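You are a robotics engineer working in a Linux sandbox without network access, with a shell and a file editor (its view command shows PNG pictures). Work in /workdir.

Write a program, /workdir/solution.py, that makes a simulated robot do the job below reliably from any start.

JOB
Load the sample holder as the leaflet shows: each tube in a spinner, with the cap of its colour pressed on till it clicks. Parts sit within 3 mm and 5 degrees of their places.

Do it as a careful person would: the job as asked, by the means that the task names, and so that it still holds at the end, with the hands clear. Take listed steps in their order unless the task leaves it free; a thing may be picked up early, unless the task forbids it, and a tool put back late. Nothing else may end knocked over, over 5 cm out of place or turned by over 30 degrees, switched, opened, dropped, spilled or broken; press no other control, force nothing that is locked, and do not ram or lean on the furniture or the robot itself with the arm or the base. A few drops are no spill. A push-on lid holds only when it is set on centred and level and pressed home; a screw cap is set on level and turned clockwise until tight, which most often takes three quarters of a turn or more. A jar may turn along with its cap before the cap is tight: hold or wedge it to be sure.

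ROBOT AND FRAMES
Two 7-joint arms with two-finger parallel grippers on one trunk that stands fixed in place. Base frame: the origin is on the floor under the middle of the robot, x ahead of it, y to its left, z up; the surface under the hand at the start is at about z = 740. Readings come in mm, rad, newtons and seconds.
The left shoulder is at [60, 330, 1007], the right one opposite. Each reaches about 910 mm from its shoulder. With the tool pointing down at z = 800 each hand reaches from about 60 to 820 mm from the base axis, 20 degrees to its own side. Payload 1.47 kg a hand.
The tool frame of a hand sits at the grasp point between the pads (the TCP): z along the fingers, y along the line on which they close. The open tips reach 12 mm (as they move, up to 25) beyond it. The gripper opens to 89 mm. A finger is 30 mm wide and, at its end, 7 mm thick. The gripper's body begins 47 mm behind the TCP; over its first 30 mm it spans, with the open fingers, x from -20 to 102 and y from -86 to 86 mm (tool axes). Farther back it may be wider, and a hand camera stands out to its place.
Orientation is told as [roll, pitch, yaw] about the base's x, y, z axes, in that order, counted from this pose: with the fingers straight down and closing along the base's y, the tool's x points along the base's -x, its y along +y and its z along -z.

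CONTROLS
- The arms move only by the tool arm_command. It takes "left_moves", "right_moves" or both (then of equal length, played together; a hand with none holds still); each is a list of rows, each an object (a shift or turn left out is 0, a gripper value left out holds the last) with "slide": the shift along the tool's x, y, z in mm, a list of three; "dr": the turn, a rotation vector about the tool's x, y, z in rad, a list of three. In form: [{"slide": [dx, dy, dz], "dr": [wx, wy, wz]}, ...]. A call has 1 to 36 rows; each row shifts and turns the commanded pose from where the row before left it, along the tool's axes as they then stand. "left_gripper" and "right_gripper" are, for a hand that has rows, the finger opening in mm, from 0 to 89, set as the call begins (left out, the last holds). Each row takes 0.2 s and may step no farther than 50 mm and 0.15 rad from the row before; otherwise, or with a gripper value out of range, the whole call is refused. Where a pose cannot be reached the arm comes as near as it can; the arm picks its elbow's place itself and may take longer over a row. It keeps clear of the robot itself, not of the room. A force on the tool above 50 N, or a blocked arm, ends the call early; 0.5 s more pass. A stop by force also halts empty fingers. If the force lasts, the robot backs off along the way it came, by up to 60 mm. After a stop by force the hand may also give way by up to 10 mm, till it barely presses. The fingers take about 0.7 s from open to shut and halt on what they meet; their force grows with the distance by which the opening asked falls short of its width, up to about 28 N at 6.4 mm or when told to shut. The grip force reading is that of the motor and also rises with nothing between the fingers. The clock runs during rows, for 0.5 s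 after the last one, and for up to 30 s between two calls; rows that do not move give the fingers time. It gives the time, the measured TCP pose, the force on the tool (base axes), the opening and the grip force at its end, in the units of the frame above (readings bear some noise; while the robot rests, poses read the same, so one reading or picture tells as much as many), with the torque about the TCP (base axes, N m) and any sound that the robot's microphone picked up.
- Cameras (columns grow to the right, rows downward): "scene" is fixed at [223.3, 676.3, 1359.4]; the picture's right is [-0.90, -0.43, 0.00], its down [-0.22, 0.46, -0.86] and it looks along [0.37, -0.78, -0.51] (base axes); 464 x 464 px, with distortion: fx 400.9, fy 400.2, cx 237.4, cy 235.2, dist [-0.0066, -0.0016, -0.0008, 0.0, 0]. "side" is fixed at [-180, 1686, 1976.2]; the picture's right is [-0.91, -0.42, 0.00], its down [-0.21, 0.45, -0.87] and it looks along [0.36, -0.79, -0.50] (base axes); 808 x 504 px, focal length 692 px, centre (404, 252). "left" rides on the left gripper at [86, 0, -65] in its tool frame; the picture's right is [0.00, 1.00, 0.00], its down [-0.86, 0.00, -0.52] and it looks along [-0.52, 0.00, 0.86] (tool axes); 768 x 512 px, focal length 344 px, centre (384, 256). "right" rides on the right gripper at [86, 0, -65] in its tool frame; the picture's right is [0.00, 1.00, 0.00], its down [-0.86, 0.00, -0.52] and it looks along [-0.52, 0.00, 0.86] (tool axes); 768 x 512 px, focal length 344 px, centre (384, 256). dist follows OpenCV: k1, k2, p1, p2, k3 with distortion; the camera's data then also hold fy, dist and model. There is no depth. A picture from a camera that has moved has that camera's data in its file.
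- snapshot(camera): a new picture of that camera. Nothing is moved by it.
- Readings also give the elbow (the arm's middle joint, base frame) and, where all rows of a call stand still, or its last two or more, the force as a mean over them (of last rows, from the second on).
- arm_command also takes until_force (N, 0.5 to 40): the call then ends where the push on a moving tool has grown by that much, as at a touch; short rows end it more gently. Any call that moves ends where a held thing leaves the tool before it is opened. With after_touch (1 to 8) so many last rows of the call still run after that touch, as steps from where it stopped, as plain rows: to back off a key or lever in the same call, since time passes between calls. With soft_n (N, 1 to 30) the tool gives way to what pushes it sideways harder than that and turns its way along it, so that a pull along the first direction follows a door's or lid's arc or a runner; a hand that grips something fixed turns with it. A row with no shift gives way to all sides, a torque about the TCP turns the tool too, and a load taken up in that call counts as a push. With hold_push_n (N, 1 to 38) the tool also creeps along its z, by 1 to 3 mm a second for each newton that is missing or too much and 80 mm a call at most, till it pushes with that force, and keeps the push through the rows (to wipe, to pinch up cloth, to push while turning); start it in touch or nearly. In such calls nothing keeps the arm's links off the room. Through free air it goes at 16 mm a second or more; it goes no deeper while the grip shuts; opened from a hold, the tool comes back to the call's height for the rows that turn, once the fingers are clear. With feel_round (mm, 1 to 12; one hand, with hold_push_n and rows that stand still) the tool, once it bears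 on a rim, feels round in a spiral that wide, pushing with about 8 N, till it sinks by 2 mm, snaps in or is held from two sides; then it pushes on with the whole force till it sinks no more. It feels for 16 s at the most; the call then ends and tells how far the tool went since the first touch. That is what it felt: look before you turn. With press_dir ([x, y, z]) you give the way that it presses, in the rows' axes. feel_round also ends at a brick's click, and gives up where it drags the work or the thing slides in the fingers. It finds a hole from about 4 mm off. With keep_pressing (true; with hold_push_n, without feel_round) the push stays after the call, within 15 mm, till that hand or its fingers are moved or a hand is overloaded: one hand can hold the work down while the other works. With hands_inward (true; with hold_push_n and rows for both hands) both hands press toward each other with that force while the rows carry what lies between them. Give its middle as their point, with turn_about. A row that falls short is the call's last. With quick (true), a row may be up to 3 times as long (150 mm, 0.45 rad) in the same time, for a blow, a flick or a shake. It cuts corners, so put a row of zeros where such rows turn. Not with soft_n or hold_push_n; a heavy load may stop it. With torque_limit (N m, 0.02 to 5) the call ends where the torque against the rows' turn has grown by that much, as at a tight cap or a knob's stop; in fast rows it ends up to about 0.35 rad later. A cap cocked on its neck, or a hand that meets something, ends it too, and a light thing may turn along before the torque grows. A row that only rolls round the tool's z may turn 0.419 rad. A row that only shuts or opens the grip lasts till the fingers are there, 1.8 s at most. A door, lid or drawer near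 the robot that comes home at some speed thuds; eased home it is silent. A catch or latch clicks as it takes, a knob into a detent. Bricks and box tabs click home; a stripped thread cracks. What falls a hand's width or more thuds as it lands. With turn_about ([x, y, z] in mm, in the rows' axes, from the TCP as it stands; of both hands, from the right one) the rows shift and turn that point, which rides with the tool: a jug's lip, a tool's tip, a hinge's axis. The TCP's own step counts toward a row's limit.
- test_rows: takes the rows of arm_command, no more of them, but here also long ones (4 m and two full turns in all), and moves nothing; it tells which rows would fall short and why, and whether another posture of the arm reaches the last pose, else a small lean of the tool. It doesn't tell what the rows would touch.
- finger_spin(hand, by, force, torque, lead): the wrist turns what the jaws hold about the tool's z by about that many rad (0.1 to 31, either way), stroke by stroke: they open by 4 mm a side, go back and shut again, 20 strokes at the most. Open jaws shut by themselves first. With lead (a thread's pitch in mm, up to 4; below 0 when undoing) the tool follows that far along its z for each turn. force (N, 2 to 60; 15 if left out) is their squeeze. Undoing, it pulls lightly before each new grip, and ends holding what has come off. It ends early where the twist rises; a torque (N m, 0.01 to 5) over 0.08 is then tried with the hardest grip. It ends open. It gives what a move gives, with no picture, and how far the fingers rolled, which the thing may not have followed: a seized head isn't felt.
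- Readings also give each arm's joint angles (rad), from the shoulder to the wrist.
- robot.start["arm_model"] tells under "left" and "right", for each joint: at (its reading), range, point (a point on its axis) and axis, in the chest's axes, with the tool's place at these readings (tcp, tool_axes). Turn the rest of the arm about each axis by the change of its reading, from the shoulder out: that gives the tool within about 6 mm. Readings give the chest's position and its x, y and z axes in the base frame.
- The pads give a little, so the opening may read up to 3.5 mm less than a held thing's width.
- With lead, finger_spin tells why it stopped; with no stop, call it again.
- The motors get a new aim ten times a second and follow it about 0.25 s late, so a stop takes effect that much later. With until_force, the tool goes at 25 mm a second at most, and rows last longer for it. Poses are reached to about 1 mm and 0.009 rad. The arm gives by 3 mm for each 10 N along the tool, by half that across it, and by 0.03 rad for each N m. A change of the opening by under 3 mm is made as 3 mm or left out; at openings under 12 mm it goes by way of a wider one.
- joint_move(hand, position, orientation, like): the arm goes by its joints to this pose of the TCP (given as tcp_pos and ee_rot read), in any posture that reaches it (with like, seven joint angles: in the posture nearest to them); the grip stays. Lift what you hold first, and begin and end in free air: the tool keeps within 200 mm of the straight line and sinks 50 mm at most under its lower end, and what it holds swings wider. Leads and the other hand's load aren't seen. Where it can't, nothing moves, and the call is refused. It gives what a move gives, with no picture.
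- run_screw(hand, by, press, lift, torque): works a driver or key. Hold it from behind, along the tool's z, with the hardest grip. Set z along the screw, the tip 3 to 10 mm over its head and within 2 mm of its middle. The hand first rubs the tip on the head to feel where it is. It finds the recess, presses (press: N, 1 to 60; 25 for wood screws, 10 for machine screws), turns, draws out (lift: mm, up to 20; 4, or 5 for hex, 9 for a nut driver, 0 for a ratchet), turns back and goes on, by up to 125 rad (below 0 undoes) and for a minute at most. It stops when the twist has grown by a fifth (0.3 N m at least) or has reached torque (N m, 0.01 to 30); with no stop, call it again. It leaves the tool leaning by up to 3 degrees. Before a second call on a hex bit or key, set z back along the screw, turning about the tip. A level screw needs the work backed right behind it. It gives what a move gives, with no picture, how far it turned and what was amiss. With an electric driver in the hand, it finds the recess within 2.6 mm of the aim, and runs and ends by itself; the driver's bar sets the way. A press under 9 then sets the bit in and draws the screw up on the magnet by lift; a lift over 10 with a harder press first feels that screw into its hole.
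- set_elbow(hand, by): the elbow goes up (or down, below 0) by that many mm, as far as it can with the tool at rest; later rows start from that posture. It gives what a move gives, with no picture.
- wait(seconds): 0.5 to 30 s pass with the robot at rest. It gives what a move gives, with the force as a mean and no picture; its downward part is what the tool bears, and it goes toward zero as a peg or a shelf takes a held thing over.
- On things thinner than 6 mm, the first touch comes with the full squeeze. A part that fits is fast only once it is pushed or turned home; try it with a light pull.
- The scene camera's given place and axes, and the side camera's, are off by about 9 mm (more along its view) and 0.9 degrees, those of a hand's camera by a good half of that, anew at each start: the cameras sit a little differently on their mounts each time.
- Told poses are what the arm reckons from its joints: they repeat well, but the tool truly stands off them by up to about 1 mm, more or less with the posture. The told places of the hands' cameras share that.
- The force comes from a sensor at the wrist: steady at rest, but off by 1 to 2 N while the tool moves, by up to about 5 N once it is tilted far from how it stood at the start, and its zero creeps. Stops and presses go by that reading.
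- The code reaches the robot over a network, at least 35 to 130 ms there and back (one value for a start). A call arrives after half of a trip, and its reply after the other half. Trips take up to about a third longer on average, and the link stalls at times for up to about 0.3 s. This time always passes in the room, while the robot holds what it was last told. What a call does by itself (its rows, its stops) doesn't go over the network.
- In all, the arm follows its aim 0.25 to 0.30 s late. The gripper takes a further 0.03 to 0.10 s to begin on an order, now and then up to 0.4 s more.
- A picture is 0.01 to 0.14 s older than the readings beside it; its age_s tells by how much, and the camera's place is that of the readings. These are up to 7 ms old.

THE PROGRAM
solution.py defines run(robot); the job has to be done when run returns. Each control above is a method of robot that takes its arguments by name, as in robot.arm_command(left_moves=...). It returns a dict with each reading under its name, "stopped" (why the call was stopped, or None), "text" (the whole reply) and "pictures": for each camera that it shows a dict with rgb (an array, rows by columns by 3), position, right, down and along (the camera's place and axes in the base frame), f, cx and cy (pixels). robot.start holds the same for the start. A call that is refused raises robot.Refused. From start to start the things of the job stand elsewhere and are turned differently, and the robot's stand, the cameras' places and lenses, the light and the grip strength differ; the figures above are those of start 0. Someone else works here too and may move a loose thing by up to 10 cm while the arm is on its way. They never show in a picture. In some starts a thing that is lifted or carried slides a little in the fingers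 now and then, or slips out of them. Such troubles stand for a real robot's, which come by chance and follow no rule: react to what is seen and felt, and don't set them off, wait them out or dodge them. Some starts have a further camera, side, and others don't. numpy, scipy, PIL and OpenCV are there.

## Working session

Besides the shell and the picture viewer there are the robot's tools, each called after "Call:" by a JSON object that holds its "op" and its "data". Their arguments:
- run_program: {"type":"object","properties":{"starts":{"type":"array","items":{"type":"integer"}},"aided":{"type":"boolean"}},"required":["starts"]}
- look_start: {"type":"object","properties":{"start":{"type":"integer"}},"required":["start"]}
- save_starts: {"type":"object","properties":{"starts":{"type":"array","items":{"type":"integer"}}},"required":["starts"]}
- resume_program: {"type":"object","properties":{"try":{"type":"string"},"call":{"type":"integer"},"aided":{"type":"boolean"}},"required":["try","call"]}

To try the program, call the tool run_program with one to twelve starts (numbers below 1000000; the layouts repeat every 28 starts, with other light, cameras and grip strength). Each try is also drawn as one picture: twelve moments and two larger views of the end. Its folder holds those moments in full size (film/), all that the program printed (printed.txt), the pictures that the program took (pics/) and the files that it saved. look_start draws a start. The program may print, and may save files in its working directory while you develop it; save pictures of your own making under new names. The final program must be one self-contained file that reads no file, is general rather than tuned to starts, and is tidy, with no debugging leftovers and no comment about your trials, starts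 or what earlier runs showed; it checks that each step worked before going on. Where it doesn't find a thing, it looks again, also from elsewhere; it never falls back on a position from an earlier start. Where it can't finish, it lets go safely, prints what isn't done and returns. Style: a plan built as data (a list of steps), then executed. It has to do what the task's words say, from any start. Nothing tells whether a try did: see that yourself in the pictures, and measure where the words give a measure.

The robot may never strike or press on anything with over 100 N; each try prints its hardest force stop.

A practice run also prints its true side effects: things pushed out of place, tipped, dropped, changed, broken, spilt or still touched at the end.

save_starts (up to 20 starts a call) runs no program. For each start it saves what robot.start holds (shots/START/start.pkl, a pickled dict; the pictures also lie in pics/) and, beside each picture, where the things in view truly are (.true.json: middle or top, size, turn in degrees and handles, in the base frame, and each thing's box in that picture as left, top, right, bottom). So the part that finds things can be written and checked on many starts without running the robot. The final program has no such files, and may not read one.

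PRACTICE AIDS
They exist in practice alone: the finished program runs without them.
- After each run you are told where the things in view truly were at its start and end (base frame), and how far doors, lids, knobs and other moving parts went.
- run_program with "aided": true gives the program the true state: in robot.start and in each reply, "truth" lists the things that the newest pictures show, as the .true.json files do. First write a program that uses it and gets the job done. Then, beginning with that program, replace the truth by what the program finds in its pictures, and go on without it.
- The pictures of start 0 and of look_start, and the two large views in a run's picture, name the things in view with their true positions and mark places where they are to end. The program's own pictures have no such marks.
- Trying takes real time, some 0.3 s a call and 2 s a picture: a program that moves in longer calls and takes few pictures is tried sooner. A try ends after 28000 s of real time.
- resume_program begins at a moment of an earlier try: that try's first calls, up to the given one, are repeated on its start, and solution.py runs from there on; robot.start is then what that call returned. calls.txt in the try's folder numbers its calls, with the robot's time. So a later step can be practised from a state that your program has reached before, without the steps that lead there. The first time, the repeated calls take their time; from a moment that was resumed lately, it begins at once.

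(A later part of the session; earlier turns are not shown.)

```bash
cd /workdir && cat src/30_kin.py src/40_plan.py
```

```text
class Kinematics:
    """One arm's forward and inverse kinematics, for many postures at once."""

    TWISTS = (0.0, -0.35, 0.35, -0.8, 0.8)
    LEAST_BEND = 0.72

    def __init__(self, start, hand):
        model = start["arm_model"][hand]
        chest = np.array(start["chest axes"], float).T
        origin = np.array(start["chest position"], float)
        self.rest = np.array(model["at"], float)
        self.limits = np.array(model["range"], float)
        self.points = np.array(model["point"], float) @ chest.T + origin
        self.axes = unit(np.array(model["axis"], float) @ chest.T)
        self.tcp = chest @ np.array(model["tcp"], float) + origin
        self.tool = Rotation.from_matrix(chest @ np.array(model["tool_axes"], float).T).as_matrix()
        self.shoulder = self.points[1]

    def forward(self, postures):
        """TCP, tool axes, joint points and joint axes of each posture."""
        postures = np.atleast_2d(postures)
        rot = np.tile(np.eye(3), (len(postures), 1, 1))
        shift = np.zeros((len(postures), 3))
        points, axes = [], []
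        for point, axis, change in zip(self.points, self.axes, (postures - self.rest).T):
            points.append(rot @ point + shift)
            axes.append(rot @ axis)
            rot = rot @ turn(change[:, None] * axis)
            shift = points[-1] - rot @ point
        return rot @ self.tcp + shift, rot @ self.tool, np.stack(points, 1), np.stack(axes, 1)

    def follow(self, postures, pos, rot, keep_twist=False, rounds=8):
        """The postures that the least joint motion leads to, and whether each reaches its pose."""
        postures = np.array(np.atleast_2d(postures), float)
        for _ in range(rounds):
            tcp, tool, points, axes = self.forward(postures)
            error = np.hstack([(pos - tcp) / 300, turn_between(tool, rot)])
            rates = np.concatenate([np.cross(axes, tcp[:, None] - points) / 300, axes], 2)
            if keep_twist:
                rates[:, 2] = 0
            normal = np.swapaxes(rates, 1, 2) @ rates + 3e-4 * np.eye(6)
            step = (rates @ np.linalg.solve(normal, error[..., None]))[..., 0]
            postures += step / np.maximum(1, np.abs(step).max(1, keepdims=True) / 0.4)
        return postures, np.linalg.norm(error, axis=1) < 3e-3

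    def solve(self, pos, rot):
        """Postures [pose, twist, joint] for the poses, and which of them are usable."""
        pos, rot = np.atleast_2d(pos), np.reshape(rot, (-1, 3, 3))
        count = len(self.TWISTS)
        pos, rot = np.repeat(pos, count, 0), np.repeat(rot, count, 0)
        seeds = np.tile([0.0, 0.4, 0.0, 1.7, 0.0, 0.9, 0.0], (len(pos), 1))
        seeds[:, 2] = np.tile(self.TWISTS, len(pos) // count)
        reach = pos - 220 * rot[:, :, 2] - self.shoulder
        seeds[:, 0] = np.arctan2(reach[:, 1], reach[:, 0]) * self.axes[0, 2] - 0.6 * seeds[:, 2]
        _, tool, _, axes = self.forward(seeds)
        offset = Rotation.from_matrix(rot @ np.swapaxes(tool, 1, 2)).as_quat()
        seeds[:, 6] = 2 * np.arctan2((offset[:, :3] * axes[:, 6]).sum(1), offset[:, 3])
        postures, reached = self.follow(seeds, pos, rot, keep_twist=True, rounds=18)
        postures[:, 6] = (postures[:, 6] + np.pi) % (2 * np.pi) - np.pi
        return postures.reshape(-1, count, 7), (reached & self.usable(postures)).reshape(-1, count)

    def tucked(self, pos, rot):
        """The posture for this pose in which a drawn-back elbow leans toward the trunk, away from the walls."""
        return self.solve(pos, rot)[0][0, self.TWISTS.index(0.35)]

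    def usable(self, postures, spare=0.1):
        """Within the joint ranges, neither stretched out nor with the wrist folded over."""
        inside = (postures > self.limits[:, 0] + spare) & (postures < self.limits[:, 1] - spare)
        return (inside.all(-1) & (postures[..., 3] > self.LEAST_BEND) & (postures[..., 3] < 2.85)
                & (postures[..., 5] > 0.15) & (np.abs(postures[..., 4]) < 1.9))

    @staticmethod
    def strain(postures):
        """How awkward a posture is; zero for an easy one."""
        q = np.moveaxis(postures, -1, 0)
        return (0.6 * np.abs(q[2]) + 4 * np.maximum(0, 1.1 - q[3]) + 4 * np.maximum(0, 0.55 - q[5])
                + 0.3 * np.abs(q[4]) + 4 * np.maximum(0, np.abs(q[6]) - 2.7))


def side_of(hand):
    return 1 if hand == "left" else -1


def carried_spheres(held):
    """Spheres that fill a part."""
    return np.array([(*held.at(height), radius) for radius, low, high in BODIES[held.kind]
                     for height in np.linspace(low + 0.8 * radius, high - 0.8 * radius, int((high - low) / radius) + 1)])


def hand_spheres(gap, held=None):
    """Fingers, palm with some room to spare, and the held part, in the tool frame."""
    return np.vstack([finger_spheres(gap), PALM_SPHERES + [0, 0, 0, 5]] + ([carried_spheres(held)] if held else []))


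def placed(spheres, pos, rot):
    """Centres [pose, sphere] and radii of tool-frame spheres at the poses."""
    return pos[:, None] + spheres[:, :3] @ np.swapaxes(rot, 1, 2), spheres[:, 3]


def arm_spheres(kinematics, postures):
    """Centres [posture, sphere] and radii that fill the arm from the shoulder to the wrist."""
    _, tool, points, axes = kinematics.forward(postures)
    outward = np.sign(kinematics.shoulder[1])
    elbow, wrist = points[:, 3], points[:, 5]
    bulge = elbow + 85 * outward * axes[:, 3]
    centres = [(points[:, 1] + elbow) / 2, elbow, bulge, 0.7 * bulge + 0.3 * wrist, 0.35 * bulge + 0.65 * wrist,
               wrist + 35 * axes[:, 5], wrist - 35 * axes[:, 5], points[:, 6] - 60 * tool[:, :, 2],
               points[:, 6] - 110 * tool[:, :, 2]]
    return np.stack(centres, 1), np.array([65, 62, 58, 60, 60, 62, 62, 58, 58.0])


def clearances(centres, radii, solids, far=25.0):
    """Room [pose, solid] between the spheres and each solid, counted up to far."""
    room = np.full((len(centres), len(solids)), far)
    low, high = ((centres + sign * (radii[:, None] + far)) for sign in (-1, 1))
    lows, highs = low.min(1), high.max(1)
    for column, solid in enumerate(solids):
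        size = np.abs(solid.axes) @ solid.half
        near = ((lows < solid.centre + size) & (highs > solid.centre - size)).all(1)
        if near.any():
            close = ((low[near].min(0) < solid.centre + size) & (high[near].max(0) > solid.centre - size)).all(1)
            distances = solid.distance(centres[near][:, close]) - radii[close]
            room[near, column] = distances.min(1, initial=far)
    return room


def crowding(room):
    """The cost of coming that close to things; infinite for a collision."""
    cost = (np.maximum(0, 9 - room) / 6) ** 2 + 3 * np.maximum(0, 1.5 - room)
    return np.where(room.min(-1) > -1, cost.sum(-1), np.inf)


def aligned(part, pos, rot):
    """The part as seen from the tool frame."""
    return replace(part, foot=(part.foot - pos) @ rot, axis=part.axis @ rot)


@dataclass
class Stop:
    """A tool pose at which the fingers shut or open, and the hovering pose from which it is reached."""

    pos: np.ndarray
    rot: np.ndarray
    lift: np.ndarray
    posture: np.ndarray


@dataclass
class Carry:
    """One hand's way of taking a part and leaving it as result."""

    cost: float
    hand: str
    width: float
    pick: Stop
    place: Stop
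    result: Part


class Planner:
    """Chooses grips and paths that keep hand, arm and held part clear of what the scene holds."""

    PLAY = 8.0                  # by which the fingers open wider than the part
    YAWS = np.arange(-180, 180, 15)
    PITCHES = (-45, -35, -25, -15, 0, 15, 25, 35, 45, 55)
    LOADING_PITCHES = (-46, 1)  # at which the hand's camera sees past the held part
    CAP_TURN = 70               # a cap that is turned this far tips over by itself
    PAD_HEIGHT = {"spinner": 31.0, "tube": 155.0, "cap": 2.0}
    GRIP_POINT = {"spinner": 41.0, "tube": 164.0, "cap": 7.5}
    HOVER = 60.0

    def __init__(self, start):
        self.kinematics = {hand: Kinematics(start, hand) for hand in HANDS}
        self.parked = {}
        for hand, kinematics in self.kinematics.items():
            pos, rot = np.array([300, 330 * side_of(hand), TABLE_HEIGHT + 320]), tool_axes(30 * side_of(hand), 0)
            self.parked[hand] = Stop(pos, rot, np.zeros(3), kinematics.tucked(pos, rot))

    def surroundings(self, scene, hand):
        """Table, right wall, trunk, the neighbouring station and the other arm where it waits."""
        room = Fixture(scene.table * UP, np.eye(3))
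        other = HANDS[1 - HANDS.index(hand)]
        waiting = self.parked[other]
        centres, radii = arm_spheres(self.kinematics[other], waiting.posture)
        return [room.box([150, -2000, -500], [2000, 2000, 0]), room.box([-900, scene.wall - 500, -900], [2000, scene.wall, 2000]),
                room.box([-300, -170, -900], [130, 170, 2000]), room.box([450, 400, 0], [2000, 2000, 130]),
                room.box([800, 400, 0], [2000, 2000, 300]), Solid(waiting.pos + 100 * UP, np.eye(3), np.full(3, 130.0), True),
                *(Solid(centre, np.eye(3), np.full(3, radius + 20), True) for centre, radius in zip(centres[0], radii))]

    def grips(self, part):
        """Tool poses around the part with their cost, for each width at which it can be gripped."""
        if abs(part.axis[2]) > 0.9:
            low = part.foot[2] + self.PAD_HEIGHT[part.kind] if part.axis[2] > 0 else part.at(part.length)[2] + 2
            ways = [(2 * part.radius, self.YAWS, part.at(self.GRIP_POINT[part.kind]), low, 0.0)]
        else:
            heading = np.degrees(np.arctan2(part.axis[1], part.axis[0]))
            point = part.at(self.GRIP_POINT[part.kind])
            low = point[2] - min(part.radius - 1.5, 8)
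            ways = [(2 * part.radius, heading + np.array([0, 180]), point, low, 0.0)]
            if part.kind != "tube":
                ways.append((part.length, heading + np.array([90, 270]), part.middle, low, 2.0))
        for width, yaws, point, low, cost in ways:
            yaw, pitch, offset = np.array(list(itertools.product(yaws, self.PITCHES, (0, -5, 5, -9, 9)))).T
            rot, tip = tool_axes(yaw, pitch), finger_tip(width)
            pos = point - (rot @ np.stack([offset, 0 * offset, 0 * offset + tip - 15], -1)[..., None])[..., 0]
            pos[:, 2] = low - tip * rot[:, 2, 2] + 15 * np.abs(rot[:, 2, 0])
            bite = self.bite(part, pos, rot, tip)
            keep = bite >= 5
            cost = cost + np.abs(offset) / 9 + np.abs(pitch + 12) / 50 + np.maximum(0, min(18, 0.7 * part.length) - bite) / 4
            yield width, pos[keep], rot[keep], cost[keep]

    @staticmethod
    def bite(part, pos, rot, tip):
        """Over what length the pads bear on the part's thickest section."""
        line = (part.at(np.arange(BODIES[part.kind][-1][1] + 0.5, part.length)) - pos[:, None]) @ rot
        return ((np.abs(line[..., 0]) < 15) & (line[..., 2] < tip) & (line[..., 2] > tip - 40)).sum(1)

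    def hand_cost(self, pos, rot, lift, gap, solids):
        """The cost of moving the open hand in a straight line between each pose and its hovering pose."""
        spheres = hand_spheres(gap)
        room = clearances(*placed(spheres, pos, rot), solids)
        for share in (1, 0.2, 0.45, 0.7):
            free = room.min(1) > -1
            room[free] = np.minimum(room[free], clearances(*placed(spheres, (pos + share * lift)[free], rot[free]), solids))
        return crowding(room)

    def arm_cost(self, hand, pos, rot, lift, solids):
        """The cost of the best posture for each hovering pose from which the arm gets down to the pose."""
        kinematics = self.kinematics[hand]
        upper, usable = kinematics.solve(pos + lift, rot)
        poses = np.nonzero(usable)[0]
        lower, reached = kinematics.follow(upper[usable], pos[poses], rot[poses])
        room = np.minimum(*(clearances(*arm_spheres(kinematics, postures), solids) for postures in (upper[usable], lower)))
        cost = np.full(usable.shape, np.inf)
        cost[usable] = np.where(reached & kinematics.usable(lower) & (room.min(1) > 0),
                                np.maximum(kinematics.strain(upper[usable]), kinematics.strain(lower)) + 0.3 * crowding(room), np.inf)
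        return cost.min(1), upper[np.arange(len(pos)), cost.argmin(1)]

    def stops(self, hand, pos, rot, lift, cost, solids):
        """The reachable ones of these poses with their whole cost, the cheapest first."""
        keep = np.isfinite(cost)
        if not keep.any():
            return []
        pos, rot, lift = pos[keep], rot[keep], np.broadcast_to(lift, pos.shape)[keep]
        strain, postures = self.arm_cost(hand, pos, rot, lift, solids)
        cost = cost[keep] + strain
        return [(cost[i], Stop(pos[i], rot[i], lift[i], postures[i])) for i in np.argsort(cost) if np.isfinite(cost[i])]

    def picks(self, part, scene, solids):
        """For each hand and width, the ways to take the part and lift it out from between its neighbours."""
        spheres = carried_spheres(part)
        resting = clearances(spheres[None, :, :3], spheres[:, 3], solids)
        for width, pos, rot, cost in self.grips(part):
            lift = np.tile(self.HOVER * UP, (len(pos), 1))
            if resting.min() > -4 and part.kind != "tube":
                lift = np.vstack([lift, self.HOVER * unit(0.3 * UP - rot[:, :, 2])])
                pos, rot, cost = np.vstack([pos, pos]), np.vstack([rot, rot]), np.concatenate([cost, cost + 0.2])
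            for share in (0.1, 0.3, 0.6, 1):
                room = clearances(spheres[:, :3] + share * lift[:, None], spheres[:, 3], solids)
                cost = cost + np.maximum(0, np.minimum(resting, 3) - room).sum(1) / 2
            cost = cost + self.hand_cost(pos, rot, lift, width + self.PLAY, solids)
            pitch = np.round(pitch_of(rot))
            rank = np.zeros(len(cost))
            for value in np.unique(pitch):
                rank[pitch == value] = cost[pitch == value].argsort().argsort()
            cost[rank > 70] = np.inf
            for hand in HANDS:
                around = self.surroundings(scene, hand)
                total = cost + np.where(np.isfinite(self.hand_cost(pos, rot, lift, width + self.PLAY, around)), 0, np.inf)
                yield hand, width, self.stops(hand, pos, rot, lift, total, solids + around)

    def places(self, hand, width, part, pick, result, lift, scene, solids):
        """The ways to leave the part, gripped as in pick, as result turned to any heading, with their cost."""
        spins = level_frame(np.radians(self.YAWS)[:, None])
        tipping = turn(np.arctan2(np.cross(part.axis, result.axis) @ pick.rot[:, 1], part.axis @ result.axis) * pick.rot[:, 1])
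        rot = spins @ tipping @ pick.rot
        pos = result.middle + spins @ tipping @ (pick.pos - part.middle)
        lift = np.tile(lift * UP, (len(pos), 1))
        cost = self.hand_cost(pos, rot, lift, width + self.PLAY, solids)
        if abs(result.axis[2]) < 0.7:
            cost += 1 + (spins @ result.axis)[:, 0]
        stops = self.stops(hand, pos, rot, lift, cost, solids + self.surroundings(scene, hand))
        return [(cost + 0.2 * np.linalg.norm(stop.posture - pick.posture), stop) for cost, stop in stops]

    def best_carry(self, part, scene, solids, outcomes):
        """The cheapest carry; outcomes(hand, pick) lists what a pick can lead to, as (cost, result, lift)."""
        options = [(cost + extra, hand, width, pick, result, lift)
                   for hand, width, picks in self.picks(part, scene, solids)
                   for cost, pick in picks for extra, result, lift in outcomes(hand, pick)]
        best, tried = None, Counter()
        for cost, hand, width, pick, result, lift in sorted(options, key=lambda option: option[0]):
            if best and cost >= best.cost:
                break
            sort = (hand, width, round(pitch_of(pick.rot)), round(result.tilt / 10), *np.round(result.middle[:2]))
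            tried[sort] += 1
            if tried[sort] > 2:
                continue
            for more, place in self.places(hand, width, part, pick, result, lift, scene, solids):
                if not best or cost + more < best.cost:
                    left = aligned(part, pick.pos, pick.rot).moved(place.pos, place.rot)
                    best = Carry(cost + more, hand, width, pick, place, left)
        return best

    def loading(self, part, home, scene, solids):
        """How to bring the part straight to its home, or None."""
        def outcomes(hand, pick):
            across = abs(part.axis @ pick.rot[:, 1]) < 0.3
            pitch = np.degrees(np.arctan2(part.axis @ pick.rot[:, 0], -part.axis @ pick.rot[:, 2]))
            lift = max(MOUTH_HEIGHT[part.kind] - HOME_HEIGHT[part.kind] + LOOK_HEIGHT, 45)
            return [(0.0, home, lift)] if across and self.LOADING_PITCHES[0] < pitch < self.LOADING_PITCHES[1] else []

        return self.best_carry(part, scene, solids, outcomes) if part.tilt < 20 or part.kind == "tube" else None

    def regrip(self, part, scene, solids):
        """How to grip a part that stays in its slot, or None."""
        return min((Carry(cost, hand, width, pick, pick, part) for hand, width, picks in self.picks(part, scene, solids)
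                    for cost, pick in picks if pick.lift[2] > self.HOVER - 1), key=lambda carry: carry.cost, default=None)

    def free_spot(self, hand, part, scene):
        """Where there is most room on the table in front of this hand."""
        grid = table_grid(scene.table, 15, (400, -300), (560, 300)).reshape(-1, 3)
        room = clearances(grid[:, None] + 10 * UP, np.zeros(1), scene.solids(without=[part]), far=110).min(1)
        return grid[np.argmax(room - 0.15 * np.linalg.norm(grid[:, :2] - [470, 130 * side_of(hand)], axis=1))]

    def staging(self, part, scene):
        """How to set the part down on the free table, nearer to upright if that can be done, or None."""
        spots = {hand: self.free_spot(hand, part, scene) for hand in HANDS}

        def outcomes(hand, pick):
            across = pick.rot[:, 1]
            swing = np.radians(self.CAP_TURN if part.kind == "cap" else 90)
            options = []
            for angle in (0, -swing, swing):
                tipping = turn(angle * across)
                axis, rot = tipping @ part.axis, tipping @ pick.rot
                if angle and (axis[2] < part.axis[2] + 0.4 or abs(pitch_of(rot)) > 62):
                    continue
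                result = replace(part, foot=spots[hand] - part.length / 2 * axis, axis=axis)
                foot = min(solid.centre[2] - solid.half[2] * abs(axis[2]) - solid.half[0] * np.hypot(*axis[:2])
                           for solid in result.solids())
                pad = (result.middle + tipping @ (pick.pos - part.middle) + 25 * rot[:, 2])[2] - 15 * abs(rot[2, 0])
                fall = max(0, foot - pad + 1.5)
                if fall < 9:
                    idle = 6 * (part.tilt > 20 and not angle)
                    options.append((idle + fall / 3, result.moved((scene.table - foot + fall) * UP), self.HOVER))
            return options

        return self.best_carry(part, scene, scene.solids(without=[part]), outcomes)

    def route(self, hand, start, goal, spheres, solids):
        """Postures from start to goal between which the joints can move evenly without touching anything."""
        kinematics = self.kinematics[hand]
        ends = np.array([start, goal])
        tcp, tool, _, _ = kinematics.forward(ends)
        nodes = [start, goal]
        for posture, pos, rot in zip(ends, tcp, tool):
            back = unit(np.append(np.array([330, 200 * side_of(hand)]) - pos[:2], 0))
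            spots = np.array([pos + up * UP + pull * back for up in (0, 30, 70, 120, 190) for pull in (0, 70, 170)][1:])
            postures, reached = kinematics.follow(np.tile(posture, (len(spots), 1)), spots, rot, keep_twist=True, rounds=14)
            nodes += list(postures[reached & kinematics.usable(postures, spare=0.03)])

        def room_at(postures):
            pos, rot, _, _ = kinematics.forward(postures)
            return pos, np.minimum(clearances(*placed(spheres, pos, rot), solids).min(1),
                                   clearances(*arm_spheres(kinematics, postures), solids).min(1) + 25)

        def is_free(a, b):
            count = int(np.abs((b - a) * [1, 1, 1, 1, 0.5, 0.5, 0.25]).max() / 0.02) + 3
            pos, room = room_at(np.linspace(a, b, count))
            needed = (end_room - 3 + 0.15 * np.linalg.norm(pos[:, None] - tcp, axis=2)).min(1)
            return (room > np.minimum(needed, 22)).all()

        end_room = room_at(ends)[1]
        excess = np.maximum(0, kinematics.forward(nodes)[0][:, 2] - tcp[:, 2].max())
        queue, done = [(0.0, [0])], set()
        while queue:
            cost, path = heapq.heappop(queue)
            if path[-1] in done or (len(path) > 1 and not is_free(nodes[path[-2]], nodes[path[-1]])):
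                continue
            if path[-1] == 1:
                return [nodes[index] for index in path]
            done.add(path[-1])
            for index in set(range(len(nodes))) - done:
                step = np.linalg.norm(nodes[index] - nodes[path[-1]]) + 0.15 + excess[index] / 300
                heapq.heappush(queue, (cost + step, path + [index]))
        raise Setback(f"no clear path for the {hand} arm")
```

```bash
cd /workdir && cat src/50_arms.py src/60_job.py
```

```text
class Arm:
    """One arm with its gripper and its camera."""

    STRIDE = np.array([0.9, 0.9, 0.9, 0.9, 0.9, 0.9, 2.0])      # the most that one joint move turns each joint

    def __init__(self, robot, hand, planner):
        self.robot, self.hand, self.planner = robot, hand, planner
        self.mount, self.gains = np.zeros(6), np.ones(3)
        self.held = None            # the part between the fingers, in the tool frame
        self.origin = None          # the carry that would put it back
        self.way_out = None         # where the hand goes first when it has to leave
        self.snaps = 0
        self.note(robot.start)

    def note(self, reply):
        self.pos = np.array(reply[f"{self.hand}_tcp_pos"], float)
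        self.rot = Rotation.from_euler("xyz", reply[f"{self.hand}_ee_rot"]).as_matrix() @ TOOL_DOWN
        self.posture = np.array(reply[f"{self.hand}_joint angles"], float)
        self.gap = reply[f"{self.hand}_finger_gap"]
        self.force = np.array(reply[f"{self.hand}_ft_force"], float)
        self.snaps += any(sound in str(reply.get("heard")) for sound in ("snap", "click"))

    @property
    def carried(self):
        """The held part in the base frame."""
        return self.held.moved(self.pos, self.rot)

    def call(self, control, **arguments):
        """Returns why the call was stopped, if it was."""
        try:
            reply = control(**arguments)
        except self.robot.Refused as refusal:
            raise Refusal(f"a move of the {self.hand} arm was refused: {refusal}") from refusal
        self.note(reply)
        if self.held and self.gap < 2 * BODIES[self.held.kind][0][0] - 4:
            lost, self.held = self.held, None
            raise Setback(f"the {lost} slipped out of the fingers")
        return reply["stopped"]

    def play(self, rows, **options):
        return self.call(self.robot.arm_command, **{f"{self.hand}_moves": rows}, **options)

    def rows(self, shift, step, rotvec=np.zeros(3)):
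        """Rows for a straight, even shift and turn, both given in base axes."""
        count = int(np.clip(np.ceil(max(np.linalg.norm(shift) / step, np.linalg.norm(rotvec) / 0.1)), 1, 36))
        axes = [turn(rotvec * k / count) @ self.rot for k in range(count)]
        return [{"slide": (shift @ rot / count).tolist(), "dr": (rotvec @ rot / count).tolist()} for rot in axes]

    def move(self, shift, rotvec=np.zeros(3)):
        """A straight move through free air."""
        if stopped := self.play(self.rows(shift, 20, rotvec)):
            raise Setback(stopped)

    def feel(self, shift, force, step=4.0):
        """A straight move that ends at a touch. Returns whether there was one."""
        return bool(self.play(self.rows(shift, step), until_force=force))

    def search_hole(self, force):
        """Presses down and circles until what is held sinks into its hole."""
        self.play(15 * [{}], hold_push_n=force, feel_round=3, press_dir=(-UP @ self.rot).tolist())

    def set_gap(self, gap):
        self.play(5 * [{}], **{f"{self.hand}_gripper": float(gap)})

    def swing(self, pos, rot, posture):
        angles = Rotation.from_matrix(rot @ TOOL_DOWN).as_euler("xyz")
        if stopped := self.call(self.robot.joint_move, hand=self.hand, position=np.asarray(pos, float).tolist(),
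                                orientation=angles.tolist(), like=posture.tolist()):
            raise Setback(stopped)

    def trace(self, posture):
        """Takes the tool by rows along the path on which the joints would move evenly to the posture."""
        pos, rot, _, _ = self.planner.kinematics[self.hand].forward(np.linspace(self.posture, posture, 30))
        rows = [{"slide": (shift @ axes).tolist(), "dr": (rotvec @ axes).tolist()}
                for shift, rotvec, axes in zip(np.diff(pos, axis=0), turn_between(rot[:-1], rot[1:]), rot)]
        if stopped := self.play(rows):
            raise Setback(stopped)

    def travel(self, stop, scene):
        """Goes round what the scene holds to the pose that hovers over the stop."""
        if np.abs(stop.posture - self.posture).max() < 0.03:
            return
        solids = scene.solids() + self.planner.surroundings(scene, self.hand)
        corners = self.planner.route(self.hand, self.posture, stop.posture, hand_spheres(self.gap, self.held), solids)
        postures = np.vstack([np.linspace(a, b, int(np.abs((b - a) / self.STRIDE).max()) + 2)[1:]
                              for a, b in itertools.pairwise(corners)])
        positions, rots, _, _ = self.planner.kinematics[self.hand].forward(postures)
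        positions[-1], rots[-1] = stop.pos + stop.lift, stop.rot
        for pos, rot, posture in zip(positions, rots, postures):
            try:
                self.swing(pos, rot, posture)
            except Refusal:
                self.trace(posture)
                self.move(pos - self.pos, turn_between(self.rot, rot))

    def steer(self, foot):
        """Brings the held part's foot to this point, making up for the play in the joints."""
        self.move(foot - self.carried.foot)
        for _ in range(3):
            error = foot - self.carried.foot
            if np.hypot(*error[:2]) < 0.35:
                break
            self.move(0.7 * error * [1, 1, 0])

    def let_go(self, gap):
        self.held = None
        self.set_gap(gap)
        self.back_out()

    def back_out(self):
        if self.way_out is not None:
            target, self.way_out = self.way_out, None
            self.move(target - self.pos)

    def look(self):
        shot = self.robot.snapshot(camera=self.hand)["pictures"][self.hand]
        picture = Picture(shot, self.hand, self.pos, self.rot, self.gap)
        picture.correct(self.mount, self.gains)
        return picture


# Poses of the left hand from which the table is surveyed: x, y, height over the table, yaw, pitch.
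VIEWS = ((430, 200, 300, 10, 0), (510, 70, 270, 0, -5), (570, 30, 290, 90, 0), (500, 200, 300, 180, 30),
         (640, 250, 300, 180, 32), (660, 50, 300, 180, 38), (580, 170, 290, 270, 0), (450, 220, 310, 150, 10))
FULL_GAP = 88.8
EASY, AWKWARD = 2.5, 7.0        # costs of a carry
TOUCH = 4.0                     # newtons
PRESSES = (16, 24, 32)


class Job:
    """The actions of which the plan is made, and what they share."""

    def __init__(self, robot):
        self.planner = Planner(robot.start)
        self.arms = {hand: Arm(robot, hand, self.planner) for hand in HANDS}
        self.scene = None
        self.nearest_wall = robot.start["right_elbow"][1] - 120
        self.scene_holds = False    # nothing unexpected has happened since the last survey
        self.untouched = False      # no part has been handled since the last survey
        self.cleared = set()
        self.pressed = set()
        self.surveys = 0

    # Looking

    def tour(self, arm):
        """Pictures of the table from all sides; each tour stands a little elsewhere."""
        side, kinematics, pictures = side_of(arm.hand), self.planner.kinematics[arm.hand], []
        offset = (0, -25, 15)[self.surveys % 3] * np.array([1, -1, 0])
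        arm.set_gap(FULL_GAP)
        for x, y, height, yaw, pitch in VIEWS:
            pos, rot = np.array([x, side * y, TABLE_HEIGHT + height]) + offset, tool_axes(side * yaw, pitch)
            arm.swing(pos, rot, kinematics.tucked(pos, rot))
            pictures.append(arm.look())
        parked = self.planner.parked[arm.hand]
        arm.swing(parked.pos, parked.rot, parked.posture)
        return pictures

    def survey(self):
        self.park(but=None if self.scene else "right")
        pictures = self.tour(self.arms["right"]) + self.tour(self.arms["left"])
        self.surveys += 1
        if self.scene is None:
            mounts, holder = calibrate(pictures, TABLE_HEIGHT)
            for hand, arm in self.arms.items():
                own = [picture for picture in pictures if picture.hand == hand]
                arm.mount, arm.gains = mounts[hand], colour_gains(own)
                for picture in own:
                    picture.correct(arm.mount, arm.gains)
            if abs(holder.origin[2] - TABLE_HEIGHT) < 2:
                holder.origin[2] = TABLE_HEIGHT
            table = holder.origin[2]
            self.scene = Scene(table, holder, wall=find_wall(pictures, table) or self.nearest_wall)
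        scene = self.scene
        scene.board = find_plate(pictures, scene.table, BOARD_HALF) or scene.board
        scene.rack = find_plate(pictures, scene.table, RACK_HALF) or scene.rack
        if not scene.order:
            scene.leaflet = find_leaflet(pictures, scene.table)
            scene.order = scene.leaflet and read_leaflet(pictures, scene.leaflet)
            if not scene.order:
                raise Setback("the leaflet could not be read")
        read_parts(scene, pictures)
        self.scene_holds = self.untouched = True

    def park(self, but=None):
        for hand, arm in self.arms.items():
            parked = self.planner.parked[hand]
            if hand != but and self.scene:
                arm.travel(parked, self.scene)
            elif hand != but:
                arm.swing(parked.pos, parked.rot, parked.posture)

    # Taking and leaving a part

    def take(self, part, carry):
        """Checks from above that the part is still there, and grips it."""
        arm, scene, pick = self.arms[carry.hand], self.scene, carry.pick
        self.park(but=carry.hand)
        arm.set_gap(carry.width + Planner.PLAY)
        arm.travel(pick, scene)
        picture = arm.look()
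        seen, match = settle(part, [picture], scene.solids(without=[part]))
        shift = (seen.middle - part.middle) * [1, 1, 0]
        if match < 0.2 or np.linalg.norm(shift) > 5:
            raise Setback(f"the {part} is no longer where it was")
        for other in scene.loose:
            if np.linalg.norm(other.middle - part.middle) < 170 and has_gone(other, picture, scene.solids(without=[other])):
                raise Setback(f"the {other} is no longer where it was")
        self.untouched = False
        goal = pick.pos + shift
        arm.move(goal + pick.lift - arm.pos)
        arm.way_out, arm.origin = goal + pick.lift, carry
        if arm.feel(goal - arm.pos, TOUCH):
            if np.linalg.norm(goal - arm.pos) > 4:
                raise Setback(f"the fingers met something on the way to the {part}")
            arm.move(1.5 * UP)
        arm.set_gap(0)
        if abs(arm.gap - carry.width + 0.5) > 2.5:
            raise Setback(f"the fingers shut to {arm.gap:.0f} mm, not on the {part}")
        scene.loose.remove(part)
        seen, _ = gripped_part(seen, arm.look(), scene.solids())
        arm.held, arm.origin = aligned(seen, arm.pos, arm.rot), replace(carry, place=pick, result=seen)
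        return arm

    def regard(self, arm):
        """A picture of the held part, which may have slid on the way."""
        picture = arm.look()
        part, match = held_part(arm.carried, picture)
        arm.held = aligned(part, arm.pos, arm.rot)
        return picture

    def set_down(self, arm, carry):
        """Leaves the held part as the carry's result."""
        arm.travel(carry.place, self.scene)
        self.regard(arm)
        arm.way_out, goal = arm.pos, carry.result
        if goal.kind == "tube" and goal.tilt < 20:
            self.present(arm, goal.at(SOCKET_DEPTH))
            if not self.enter(arm, goal.at(SOCKET_DEPTH)):
                raise Setback(f"the {goal} did not go back into its socket")
        way = goal.middle - arm.carried.middle
        if not arm.feel(way - 8 * unit(way), TOUCH):
            arm.feel(8 * unit(way), TOUCH, step=1.5)
        result = arm.carried
        arm.let_go(carry.width + Planner.PLAY)
        return result

    def stage(self, part, carry):
        """Moves a part to the free table and sees how it came to rest."""
        arm = self.take(part, carry)
        arm.back_out()
        result = self.set_down(arm, carry)
        picture, screens = arm.look(), self.scene.solids()
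        if result.tilt < 30:
            upright = Part(part.kind, part.colour, np.append(result.foot[:2], self.scene.table), UP)
            seen, match = settle(upright, [picture], screens)
            if match > 0.5 and (part.kind != "cap" or right_way_up(seen, [picture], screens) is seen):
                self.scene.loose.append(seen)
                return
        self.scene_holds = False

    # Putting a part into its slot

    def aim(self, arm, slot):
        """The middle of the opening that takes the held part in this slot, as the hand's camera sees it."""
        scene, kind = self.scene, arm.held.kind
        picture = self.regard(arm)
        if kind == "spinner":
            return ring_middle(picture, scene.holder, slot, scene.solids() + arm.carried.solids())
        below = KINDS[KINDS.index(kind) - 1]
        screens = scene.solids(without=[scene.loaded[below, slot]]) + arm.carried.solids()
        base, _ = fit_part(scene.home(below, slot), [picture], [1.5, 1.5, 0.1, 0.4, 0.4, 0.4], screens, reach=3)
        return base.at(base.length)

    @staticmethod
    def present(arm, mouth):
        """Brings the held part upright to just over the opening."""
        rotvec = np.cross(arm.carried.axis, UP)
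        if np.linalg.norm(rotvec) > 0.008:
            arm.move(mouth + 12 * UP - arm.carried.moved(0, turn(rotvec), arm.pos).foot, rotvec)
        arm.steer(mouth + 4 * UP)

    @staticmethod
    def enter(arm, mouth):
        """Lowers the held part into the opening; where it meets the rim, it tries again a little aside."""
        ahead, across = unit(np.cross(arm.rot[:, 1], UP)), arm.rot[:, 1]
        for along, aside in ((0, 0), (2, 0), (-2, 0), (0, 1.7), (0, -1.7), (4, 0), (-4, 0)):
            if along or aside:
                arm.move(5 * UP)
                arm.steer(mouth + 4 * UP + along * ahead + aside * across)
            touched = arm.feel((mouth[2] - 9 - arm.carried.foot[2]) * UP, TOUCH, step=1.5)
            if touched and arm.held.kind == "spinner":
                arm.search_hole(8)
            if arm.carried.foot[2] < mouth[2] - 5:
                return True
        return False

    def sink(self, arm, home):
        """Lowers a spinner or tube that has entered until it rests."""
        touched = arm.carried.foot[2] > home.foot[2] + 6 and arm.feel((home.foot[2] + 5 - arm.carried.foot[2]) * UP, TOUCH + 1)
        if not touched:
            arm.feel((home.foot[2] - 5 - arm.carried.foot[2]) * UP, TOUCH, step=1.5)
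        if arm.carried.foot[2] > home.foot[2] + 3:
            arm.search_hole(8)

    def click(self, arm):
        """Presses down, harder each time, until a cap snaps. Returns whether it did."""
        snaps = arm.snaps
        for force in PRESSES:
            arm.feel(-(1.5 * force + 8) * UP, force, step=1.5)
            if arm.snaps > snaps:
                return True
        return False

    def seat(self, arm, slot, snaps):
        """Takes the held part the rest of its way, centres it over the slot, lets go and looks at it."""
        scene, part = self.scene, arm.held
        home = scene.home(part.kind, slot)
        if part.kind != "cap":
            self.sink(arm, home)
        elif arm.snaps > snaps or slot in self.pressed or self.click(arm):
            self.pressed.add(slot)
        if part.kind != "spinner":
            arm.steer(arm.carried.foot + (home.at(home.length) - arm.carried.at(home.length)) * [1, 1, 0] + 0.5 * UP)
        arm.way_out = arm.pos + Planner.HOVER * UP
        arm.let_go(2 * part.radius + Planner.PLAY)
        arm.set_gap(50)
        seated = seated_part(scene, part.kind, slot, [arm.look()])
        if not seated or np.linalg.norm(seated.middle - home.middle) > 4.5:
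            raise Setback(f"the {part} is not seen at its place in slot {slot + 1}")
        scene.loaded[part.kind, slot] = home

    def insert(self, part, slot, carry):
        arm = self.take(part, carry)
        arm.back_out()
        arm.travel(carry.place, self.scene)
        arm.way_out, snaps = arm.pos, arm.snaps
        mouth = self.aim(arm, slot)
        self.present(arm, mouth)
        if not self.enter(arm, mouth):
            raise Setback(f"the {part} did not go into slot {slot + 1}")
        self.seat(arm, slot, snaps)

    def reseat(self, slot):
        """Grips the topmost part in the slot once more, to press it home and set it straight."""
        scene = self.scene
        stack = [scene.loaded[kind, slot] for kind in KINDS if (kind, slot) in scene.loaded]
        part = stack[-1]
        carry = self.planner.regrip(part, scene, scene.solids(without=stack))
        if not carry:
            raise Setback(f"the {part} in slot {slot + 1} cannot be reached")
        scene.loose.append(scene.loaded.pop((part.kind, slot)))
        arm = self.take(part, carry)
        try:
            self.seat(arm, slot, arm.snaps)
        finally:
            arm.held = None

    def is_home(self, kind, slot):
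        part, home = self.scene.loaded.get((kind, slot)), self.scene.home(kind, slot)
        return bool(part and np.linalg.norm(part.middle - home.middle) < 2.4 and part.tilt < 4
                    and (kind != "cap" or slot in self.pressed))

    # The steps

    def load(self, kind):
        """Loads the part of this kind that is easiest to get at; where there is none, makes one so."""
        scene, options = self.scene, []
        for slot in SLOTS:
            if (kind, slot) in scene.loaded and not self.is_home(kind, slot):
                return self.reseat(slot)
        for part in sorted((part for part in scene.loose if part.kind == kind), key=lambda part: part.foot[0]):
            slot = scene.slot_for(part)
            if carry := self.planner.loading(part, scene.home(kind, slot), scene, scene.solids(without=[part])):
                options.append((carry.cost, part, slot, carry))
                if carry.cost < EASY:
                    break
        if options:
            return self.insert(*min(options, key=lambda option: option[0])[1:])
        stagings = [(part, carry) for part in scene.loose if part.kind == kind and (carry := self.planner.staging(part, scene))]
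        if not stagings:
            raise Setback(f"no {kind} that the hands can reach is in view")
        self.stage(*min(stagings, key=lambda staging: staging[1].cost))

    def is_hemmed_in(self, part):
        """Whether the part will be hard to load once the holder is as full as it will then be."""
        scene, slot = self.scene, self.scene.slot_for(part)
        homes = [scene.home(kind, other) for kind in KINDS[:KINDS.index(part.kind) + 1] for other in SLOTS
                 if (kind, other) != (part.kind, slot)]
        solids = scene.fixtures() + [solid for home in homes for solid in home.solids()]
        carry = self.planner.loading(part, scene.home(part.kind, slot), scene, solids)
        return not carry or carry.cost > AWKWARD

    def bring_out(self, kind):
        """Before parts of this kind fill the holder, moves one part that they would make hard to reach."""
        later = ("spinner", "cap") if kind == "spinner" else ("cap",)
        stagings = [(part, carry) for part in self.scene.loose if part.kind in later and self.is_hemmed_in(part)
                    and (carry := self.planner.staging(part, self.scene))]
        part, carry = min(stagings, key=lambda staging: staging[1].cost, default=(None, None))
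        if carry and (kind == "tube" or carry.cost < 2 * AWKWARD):
            self.stage(part, carry)
        else:
            self.cleared.add(kind)

    def hands_are_free(self):
        return all(not arm.held and arm.way_out is None for arm in self.arms.values())

    def free_hands(self):
        """Backs out from between the things and puts back what is held, or else down where it is."""
        for arm in self.arms.values():
            if not arm.held and arm.way_out is not None:
                arm.set_gap(arm.origin.width + Planner.PLAY)
            arm.back_out()
            if arm.held and arm.origin.result:
                origin, arm.origin = arm.origin, replace(arm.origin, result=None)
                self.set_down(arm, origin)
            elif arm.held:
                arm.way_out = arm.pos
                while arm.pos[2] > self.scene.table and not arm.feel(-100 * UP, TOUCH):
                    pass
                arm.let_go(arm.origin.width + Planner.PLAY)


@dataclass(frozen=True)
class Step:
    """The action is repeated, up to tries times, for as long as the goal is not met."""

    title: str
    action: partial
    goal: partial
    tries: int


def build_plan(job):
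    def has_loaded(kind, count):
        return sum(job.is_home(kind, slot) for slot in SLOTS) >= count

    plan = [Step("free the hands", job.free_hands, job.hands_are_free, 30),
            Step("find the holder, the leaflet and the parts", job.survey, lambda: job.scene_holds, 25)]
    for kind in KINDS:
        if kind != "cap":
            plan.append(Step(f"bring out what the {kind}s would hem in", partial(job.bring_out, kind),
                             partial(job.cleared.__contains__, kind), 12))
        plan += [Step(f"load {kind} {count} of {len(SLOTS)}", partial(job.load, kind), partial(has_loaded, kind, count), 8)
                 for count in range(1, len(SLOTS) + 1)]
    return plan + [Step("check the loaded holder", job.survey, lambda: job.untouched, 4)]


def run(robot):
    job = Job(robot)
    plan, tries = build_plan(job), Counter()
    while (step := next((step for step in plan if not step.goal()), None)) and tries[step] < step.tries:
        tries[step] += 1
        try:
            step.action()
        except Setback as setback:
            print(f"{step.title}: {setback}")
            job.scene_holds = False
    job.park()
    print("done" if step is None else f"not done: {step.title}")
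```

```bash
cd /workdir && cat dev/log.py dev/rp.py dev/brief.sh dev/sub.py dev/u8.py; ls runs; ls tmp | head -80
```

```text
# ---- development only ----
import pickle, time, sys, traceback
np.set_printoptions(precision=2, suppress=True, linewidth=200)
_LOG = []
class _Rec:
    def __init__(s, r): s.r = r; s.start = r.start; s.Refused = r.Refused; s.n = 0
    def __getattr__(s, name):
        def f(**a):
            s.n += 1
            try: r = getattr(s.r, name)(**a)
            except s.r.Refused as e:
                _LOG.append((name, a, str(e))); _p('   REFUSED', name, a); raise
            q = dict(r)
            q['pictures'] = {k: dict(v, rgb=cv2.imencode('.png', v['rgb'])[1]) for k, v in r.get('pictures', {}).items()}
            _LOG.append((name, a, q))
            if name == 'snapshot': _TR[:] = r.get('truth') or []
            _N[0] = s.n
            if r.get('heard') or (r.get('stopped') and 'force on the tool changed' not in r['stopped']): _p('   !', name, r.get('heard'), r.get('stopped'))
            return r
        return f
_TR = []; _N = [0]; _OUT = []
def _p(*a): _OUT.append(f'{_N[0]:4d} ' + ' '.join(str(x) for x in a))
def _true(part):
    nm = {'spinner': 'spinner', 'tube': part.colour + ' sample tube', 'cap': part.colour + ' cap'}[part.kind]
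    T = [t for t in _TR if t['name'] == nm]
    if not T: return ''
    t = min(T, key=lambda t: np.linalg.norm(part.middle - t['centre']))
    return f"err {(part.middle - t['centre']).round(1)} tt {t['tilt']}"
_yaw = lambda R: np.degrees(np.arctan2(-R[0, 1], R[1, 1]))
def _show(c): return f'{c.hand[0]} {c.cost:.1f} w{c.width:.0f} y{_yaw(c.pick.rot):.0f} p{pitch_of(c.pick.rot):.0f} -> y{_yaw(c.place.rot):.0f} p{pitch_of(c.place.rot):.0f}'
def _wrap(owner, name, before=None, after=None):
    f = getattr(owner, name) if owner else globals()[name]
    def g(*a, **k):
        if before: before(*a, **k)
        r = f(*a, **k)
        if after: after(r, *a, **k)
        return r
    if owner: setattr(owner, name, g)
    else: globals()[name] = g
_wrap(Job, 'take', lambda j, p, c: _p('TAKE', p, p.middle.round(), f't{p.tilt:.0f}', _show(c)))
_wrap(Job, 'stage', lambda j, p, c: _p('STAGE to', c.result.middle.round(), f't{c.result.tilt:.0f}'))
_wrap(Job, 'survey', None, lambda r, j: _p('SURVEY loaded', ' '.join(f'{k[0][0]}{k[1]}:{np.linalg.norm(p.middle - j.scene.home(*k).middle):.1f}' for k, p in j.scene.loaded.items()), 'loose', [f'{p.colour[0]}{p.kind[0]}{p.middle[0]:.0f},{p.middle[1]:.0f}' + (f't{p.tilt:.0f}' if p.tilt > 5 else '') for p in j.scene.loose]))
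_wrap(Job, 'aim', None, lambda r, j, a, s: _p('  aim', s, r - j.scene.holder.at([0, ROW[s], MOUTH_HEIGHT[a.held.kind]])))
_wrap(None, 'gripped_part', None, lambda r, p, pic, sp: _p('  grip', r[0].middle - p.middle, f't{r[0].tilt:.1f} m{r[1]:.2f}', _true(r[0])))
_wrap(None, 'held_part', None, lambda r, p, pic: _p('  held', r[0].middle - p.middle, f'dt{np.degrees(np.linalg.norm(r[0].axis - p.axis)):.1f} t{r[0].tilt:.1f} m{r[1]:.2f}', _true(r[0])))
_wrap(None, 'settle', None, lambda r, p, pics, *a, **k: len(pics) == 1 and _p('  settle', r[0].middle - p.middle, f'm{r[1]:.2f}', _true(r[0])))
_wrap(None, 'seated_part', None, lambda r, sc, k, s, pics: len(pics) == 1 and _p('  seated', r and f'{r.middle - sc.home(k, s).middle} t{r.tilt:.1f} {_true(r)}'))
def _st(a): return (f'foot z {a.carried.foot[2] - 740 - HOME_HEIGHT[a.held.kind]:.1f}' if a.held else f'pos {a.pos}') + f' F {a.force} gap {a.gap}'
_wrap(Arm, 'feel', None, lambda r, a, s, f, step=4: _p(f'  feel {np.linalg.norm(s):.0f} {f}N', r, _st(a)))
_wrap(Arm, 'search_hole', None, lambda r, a, f: _p('  search', _st(a)))
_wrap(Planner, 'route', None, lambda r, *a: len(r) > 3 and _p('  route', len(r)))
_print = print
def print(*a): _p('PRINT', *a); _print(_N[0], *a)
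_run = run
def run(robot):
    t = time.process_time()
    try: _run(_Rec(robot))
    except Exception: _p(traceback.format_exc()); _print(traceback.format_exc()[-600:])
    finally:
        _print('calls', _N[0], 'cpu', round(time.process_time() - t))
        if type(robot).__name__ != 'Replay':
            open('log.txt', 'w').write('\n'.join(_OUT) + '\n')
            pickle.dump((robot.start, _LOG), open('rec.pkl', 'wb'))
"replay a recorded run: from rp import *; rec=load('013_start1'); pic(rec,46)"
import sys,glob,pickle; sys.path.insert(0,'/workdir/tmp'); sys.path.insert(0,'/workdir/dev')
import soldev as S
from soldev import *
from lib import overlay,grid,gam
print=S._print
class End(BaseException): pass
class Replay:
    class Refused(Exception): pass
    def __init__(s,name,upto=10**9):
        s.start,s.log=pickle.load(open(f'/workdir/runs/{name}/rec.pkl','rb')); s.i=0; s.upto=upto
    def __getattr__(s,name):
        def f(**a):
            if s.i>=min(len(s.log),s.upto): raise End()
            n,b,r=s.log[s.i]; s.i+=1
            if n!=name: print('DIVERGED',s.i,n,name); raise End()
            if isinstance(r,str): raise s.Refused(r)
            r=dict(r); r['pictures']={k:dict(v,rgb=cv2.imdecode(v['rgb'],1)) for k,v in r['pictures'].items()}
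            return r
        return f
def pictures(name):
    "all pictures of a run, calibrated: {call: Picture}, with .truth; and the scene of the first survey"
    import os
    f=f'/workdir/runs/{name}/pics.pkl'
    start,log=pickle.load(open(f'/workdir/runs/{name}/rec.pkl','rb')); last=start; P={}
    for i,(n,a,r) in enumerate(log,1):
        if isinstance(r,str): continue
        if n!='snapshot': last=r; continue
        h=a['camera']; v=r['pictures'][h]
        p=Picture(dict(v,rgb=cv2.imdecode(v['rgb'],1)),h,np.array(last[h+'_tcp_pos']),Rotation.from_euler('xyz',last[h+'_ee_rot']).as_matrix()@TOOL_DOWN,last[h+'_finger_gap'])
        p.truth=r.get('truth'); P[i]=p
    first=list(P.values())[:2*len(VIEWS)]
    m,H=calibrate(first,740); H.origin[2]=740
    for h in HANDS:
        g=colour_gains([p for p in first if p.hand==h])
        for p in P.values():
            if p.hand==h:p.correct(m[h],g)
    sc=Scene(740.,H,find_leaflet(first,740),find_plate(first,740,BOARD_HALF),find_plate(first,740,RACK_HALF),find_wall(first,740) or -480,('red','yellow','blue','green'))
    return P,sc
def crop(p,c,r,S=3):
    u=p.project(np.array(c,float)).astype(int); lo=np.maximum(u-r,0); hi=np.minimum(u+r,[767,511])
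    return cv2.resize(gam(p.rgb[lo[1]:hi[1],lo[0]:hi[0]].astype(np.uint8),.7),None,fx=S,fy=S,interpolation=cv2.INTER_CUBIC)
#!/bin/bash
for d in "$@"; do echo "== $d"; grep -E "TAKE|STAGE|PRINT|held|seated|search|SURVEY|REFUSED| ! " $d/log.txt | grep -vE "snap|it sank" | awk '/TAKE/{sub(/TAKE /,""); printf "\n%s", $0; next} /  held/{printf " | %s", substr($0,index($0,"dt"),17); next} /search/{printf " | S"; next} /seated/{printf " | %s", substr($0,15,25); next} {printf "\n%s",$0}' | tr -s ' ' | tr -d "'" | cut -c1-200; echo; done
def sub(p,a,b):
    p='/workdir/src/'+p if not p.startswith('/') else p
    s=open(p).read(); assert s.count(a)==1,(p,a,s.count(a)); open(p,'w').write(s.replace(a,b))
from rp import *
st=pickle.load(open('/workdir/shots/27/start.pkl','rb')); PL=Planner(st); sc=pickle.load(open('/workdir/tmp/scene27.pkl','rb'))
cap=[p for p in sc.loose if str(p)=='red cap'][0]; print(cap.foot,sc.holder.origin,sc.leaflet.origin)
sc.loose=[cap]+[p for p in sc.loose if p.kind=='tube']
for full in (0,4):
    sc.loaded={('spinner',s):sc.home('spinner',s) for s in range(full)}
    sol=sc.solids(without=[cap])
    for w,pos,rot,cost in PL.grips(cap):
        room=clearances(*placed(hand_spheres(w+8),pos,rot),sol); b=np.argsort(-room.min(1))[:6]
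        print(full,[(int(S._yaw(rot[i])),int(pitch_of(rot[i])),round(float(room[i].min()),1),int(room[i].argmin()),round(float(cost[i]),1)) for i in b])
    for h,w,stops in PL.picks(cap,sc,sol): print(h,[(round(float(c),1),int(S._yaw(s.rot)),int(pitch_of(s.rot))) for c,s in stops[:6]])
    print(PL.staging(cap,sc))
002_start1
004_start0
005_start0
006_start0
007_start0
008_start0
009_start0
010_start0
010_start14
011_start1
011_start10
011_start2
011_start20
011_start21
011_start25
011_start27
011_start3
011_start6
011_start9
012_start1
013_start1
014_start1
015_start1
015_start2
015_start4
015_start6
016_start0
016_start14
016_start27
016_start3
a.png
b.png
cal0.npy
cal1.npy
gripA.pkl
k.py
scene0.pkl
scene1.pkl
scene10.pkl
scene14.pkl
scene2.pkl
scene20.pkl
scene21.pkl
scene25.pkl
scene27.pkl
scene3.pkl
scene6.pkl
scene9.pkl
scenes.png
sol.py
soldev.py
t1.py
truth.py
```

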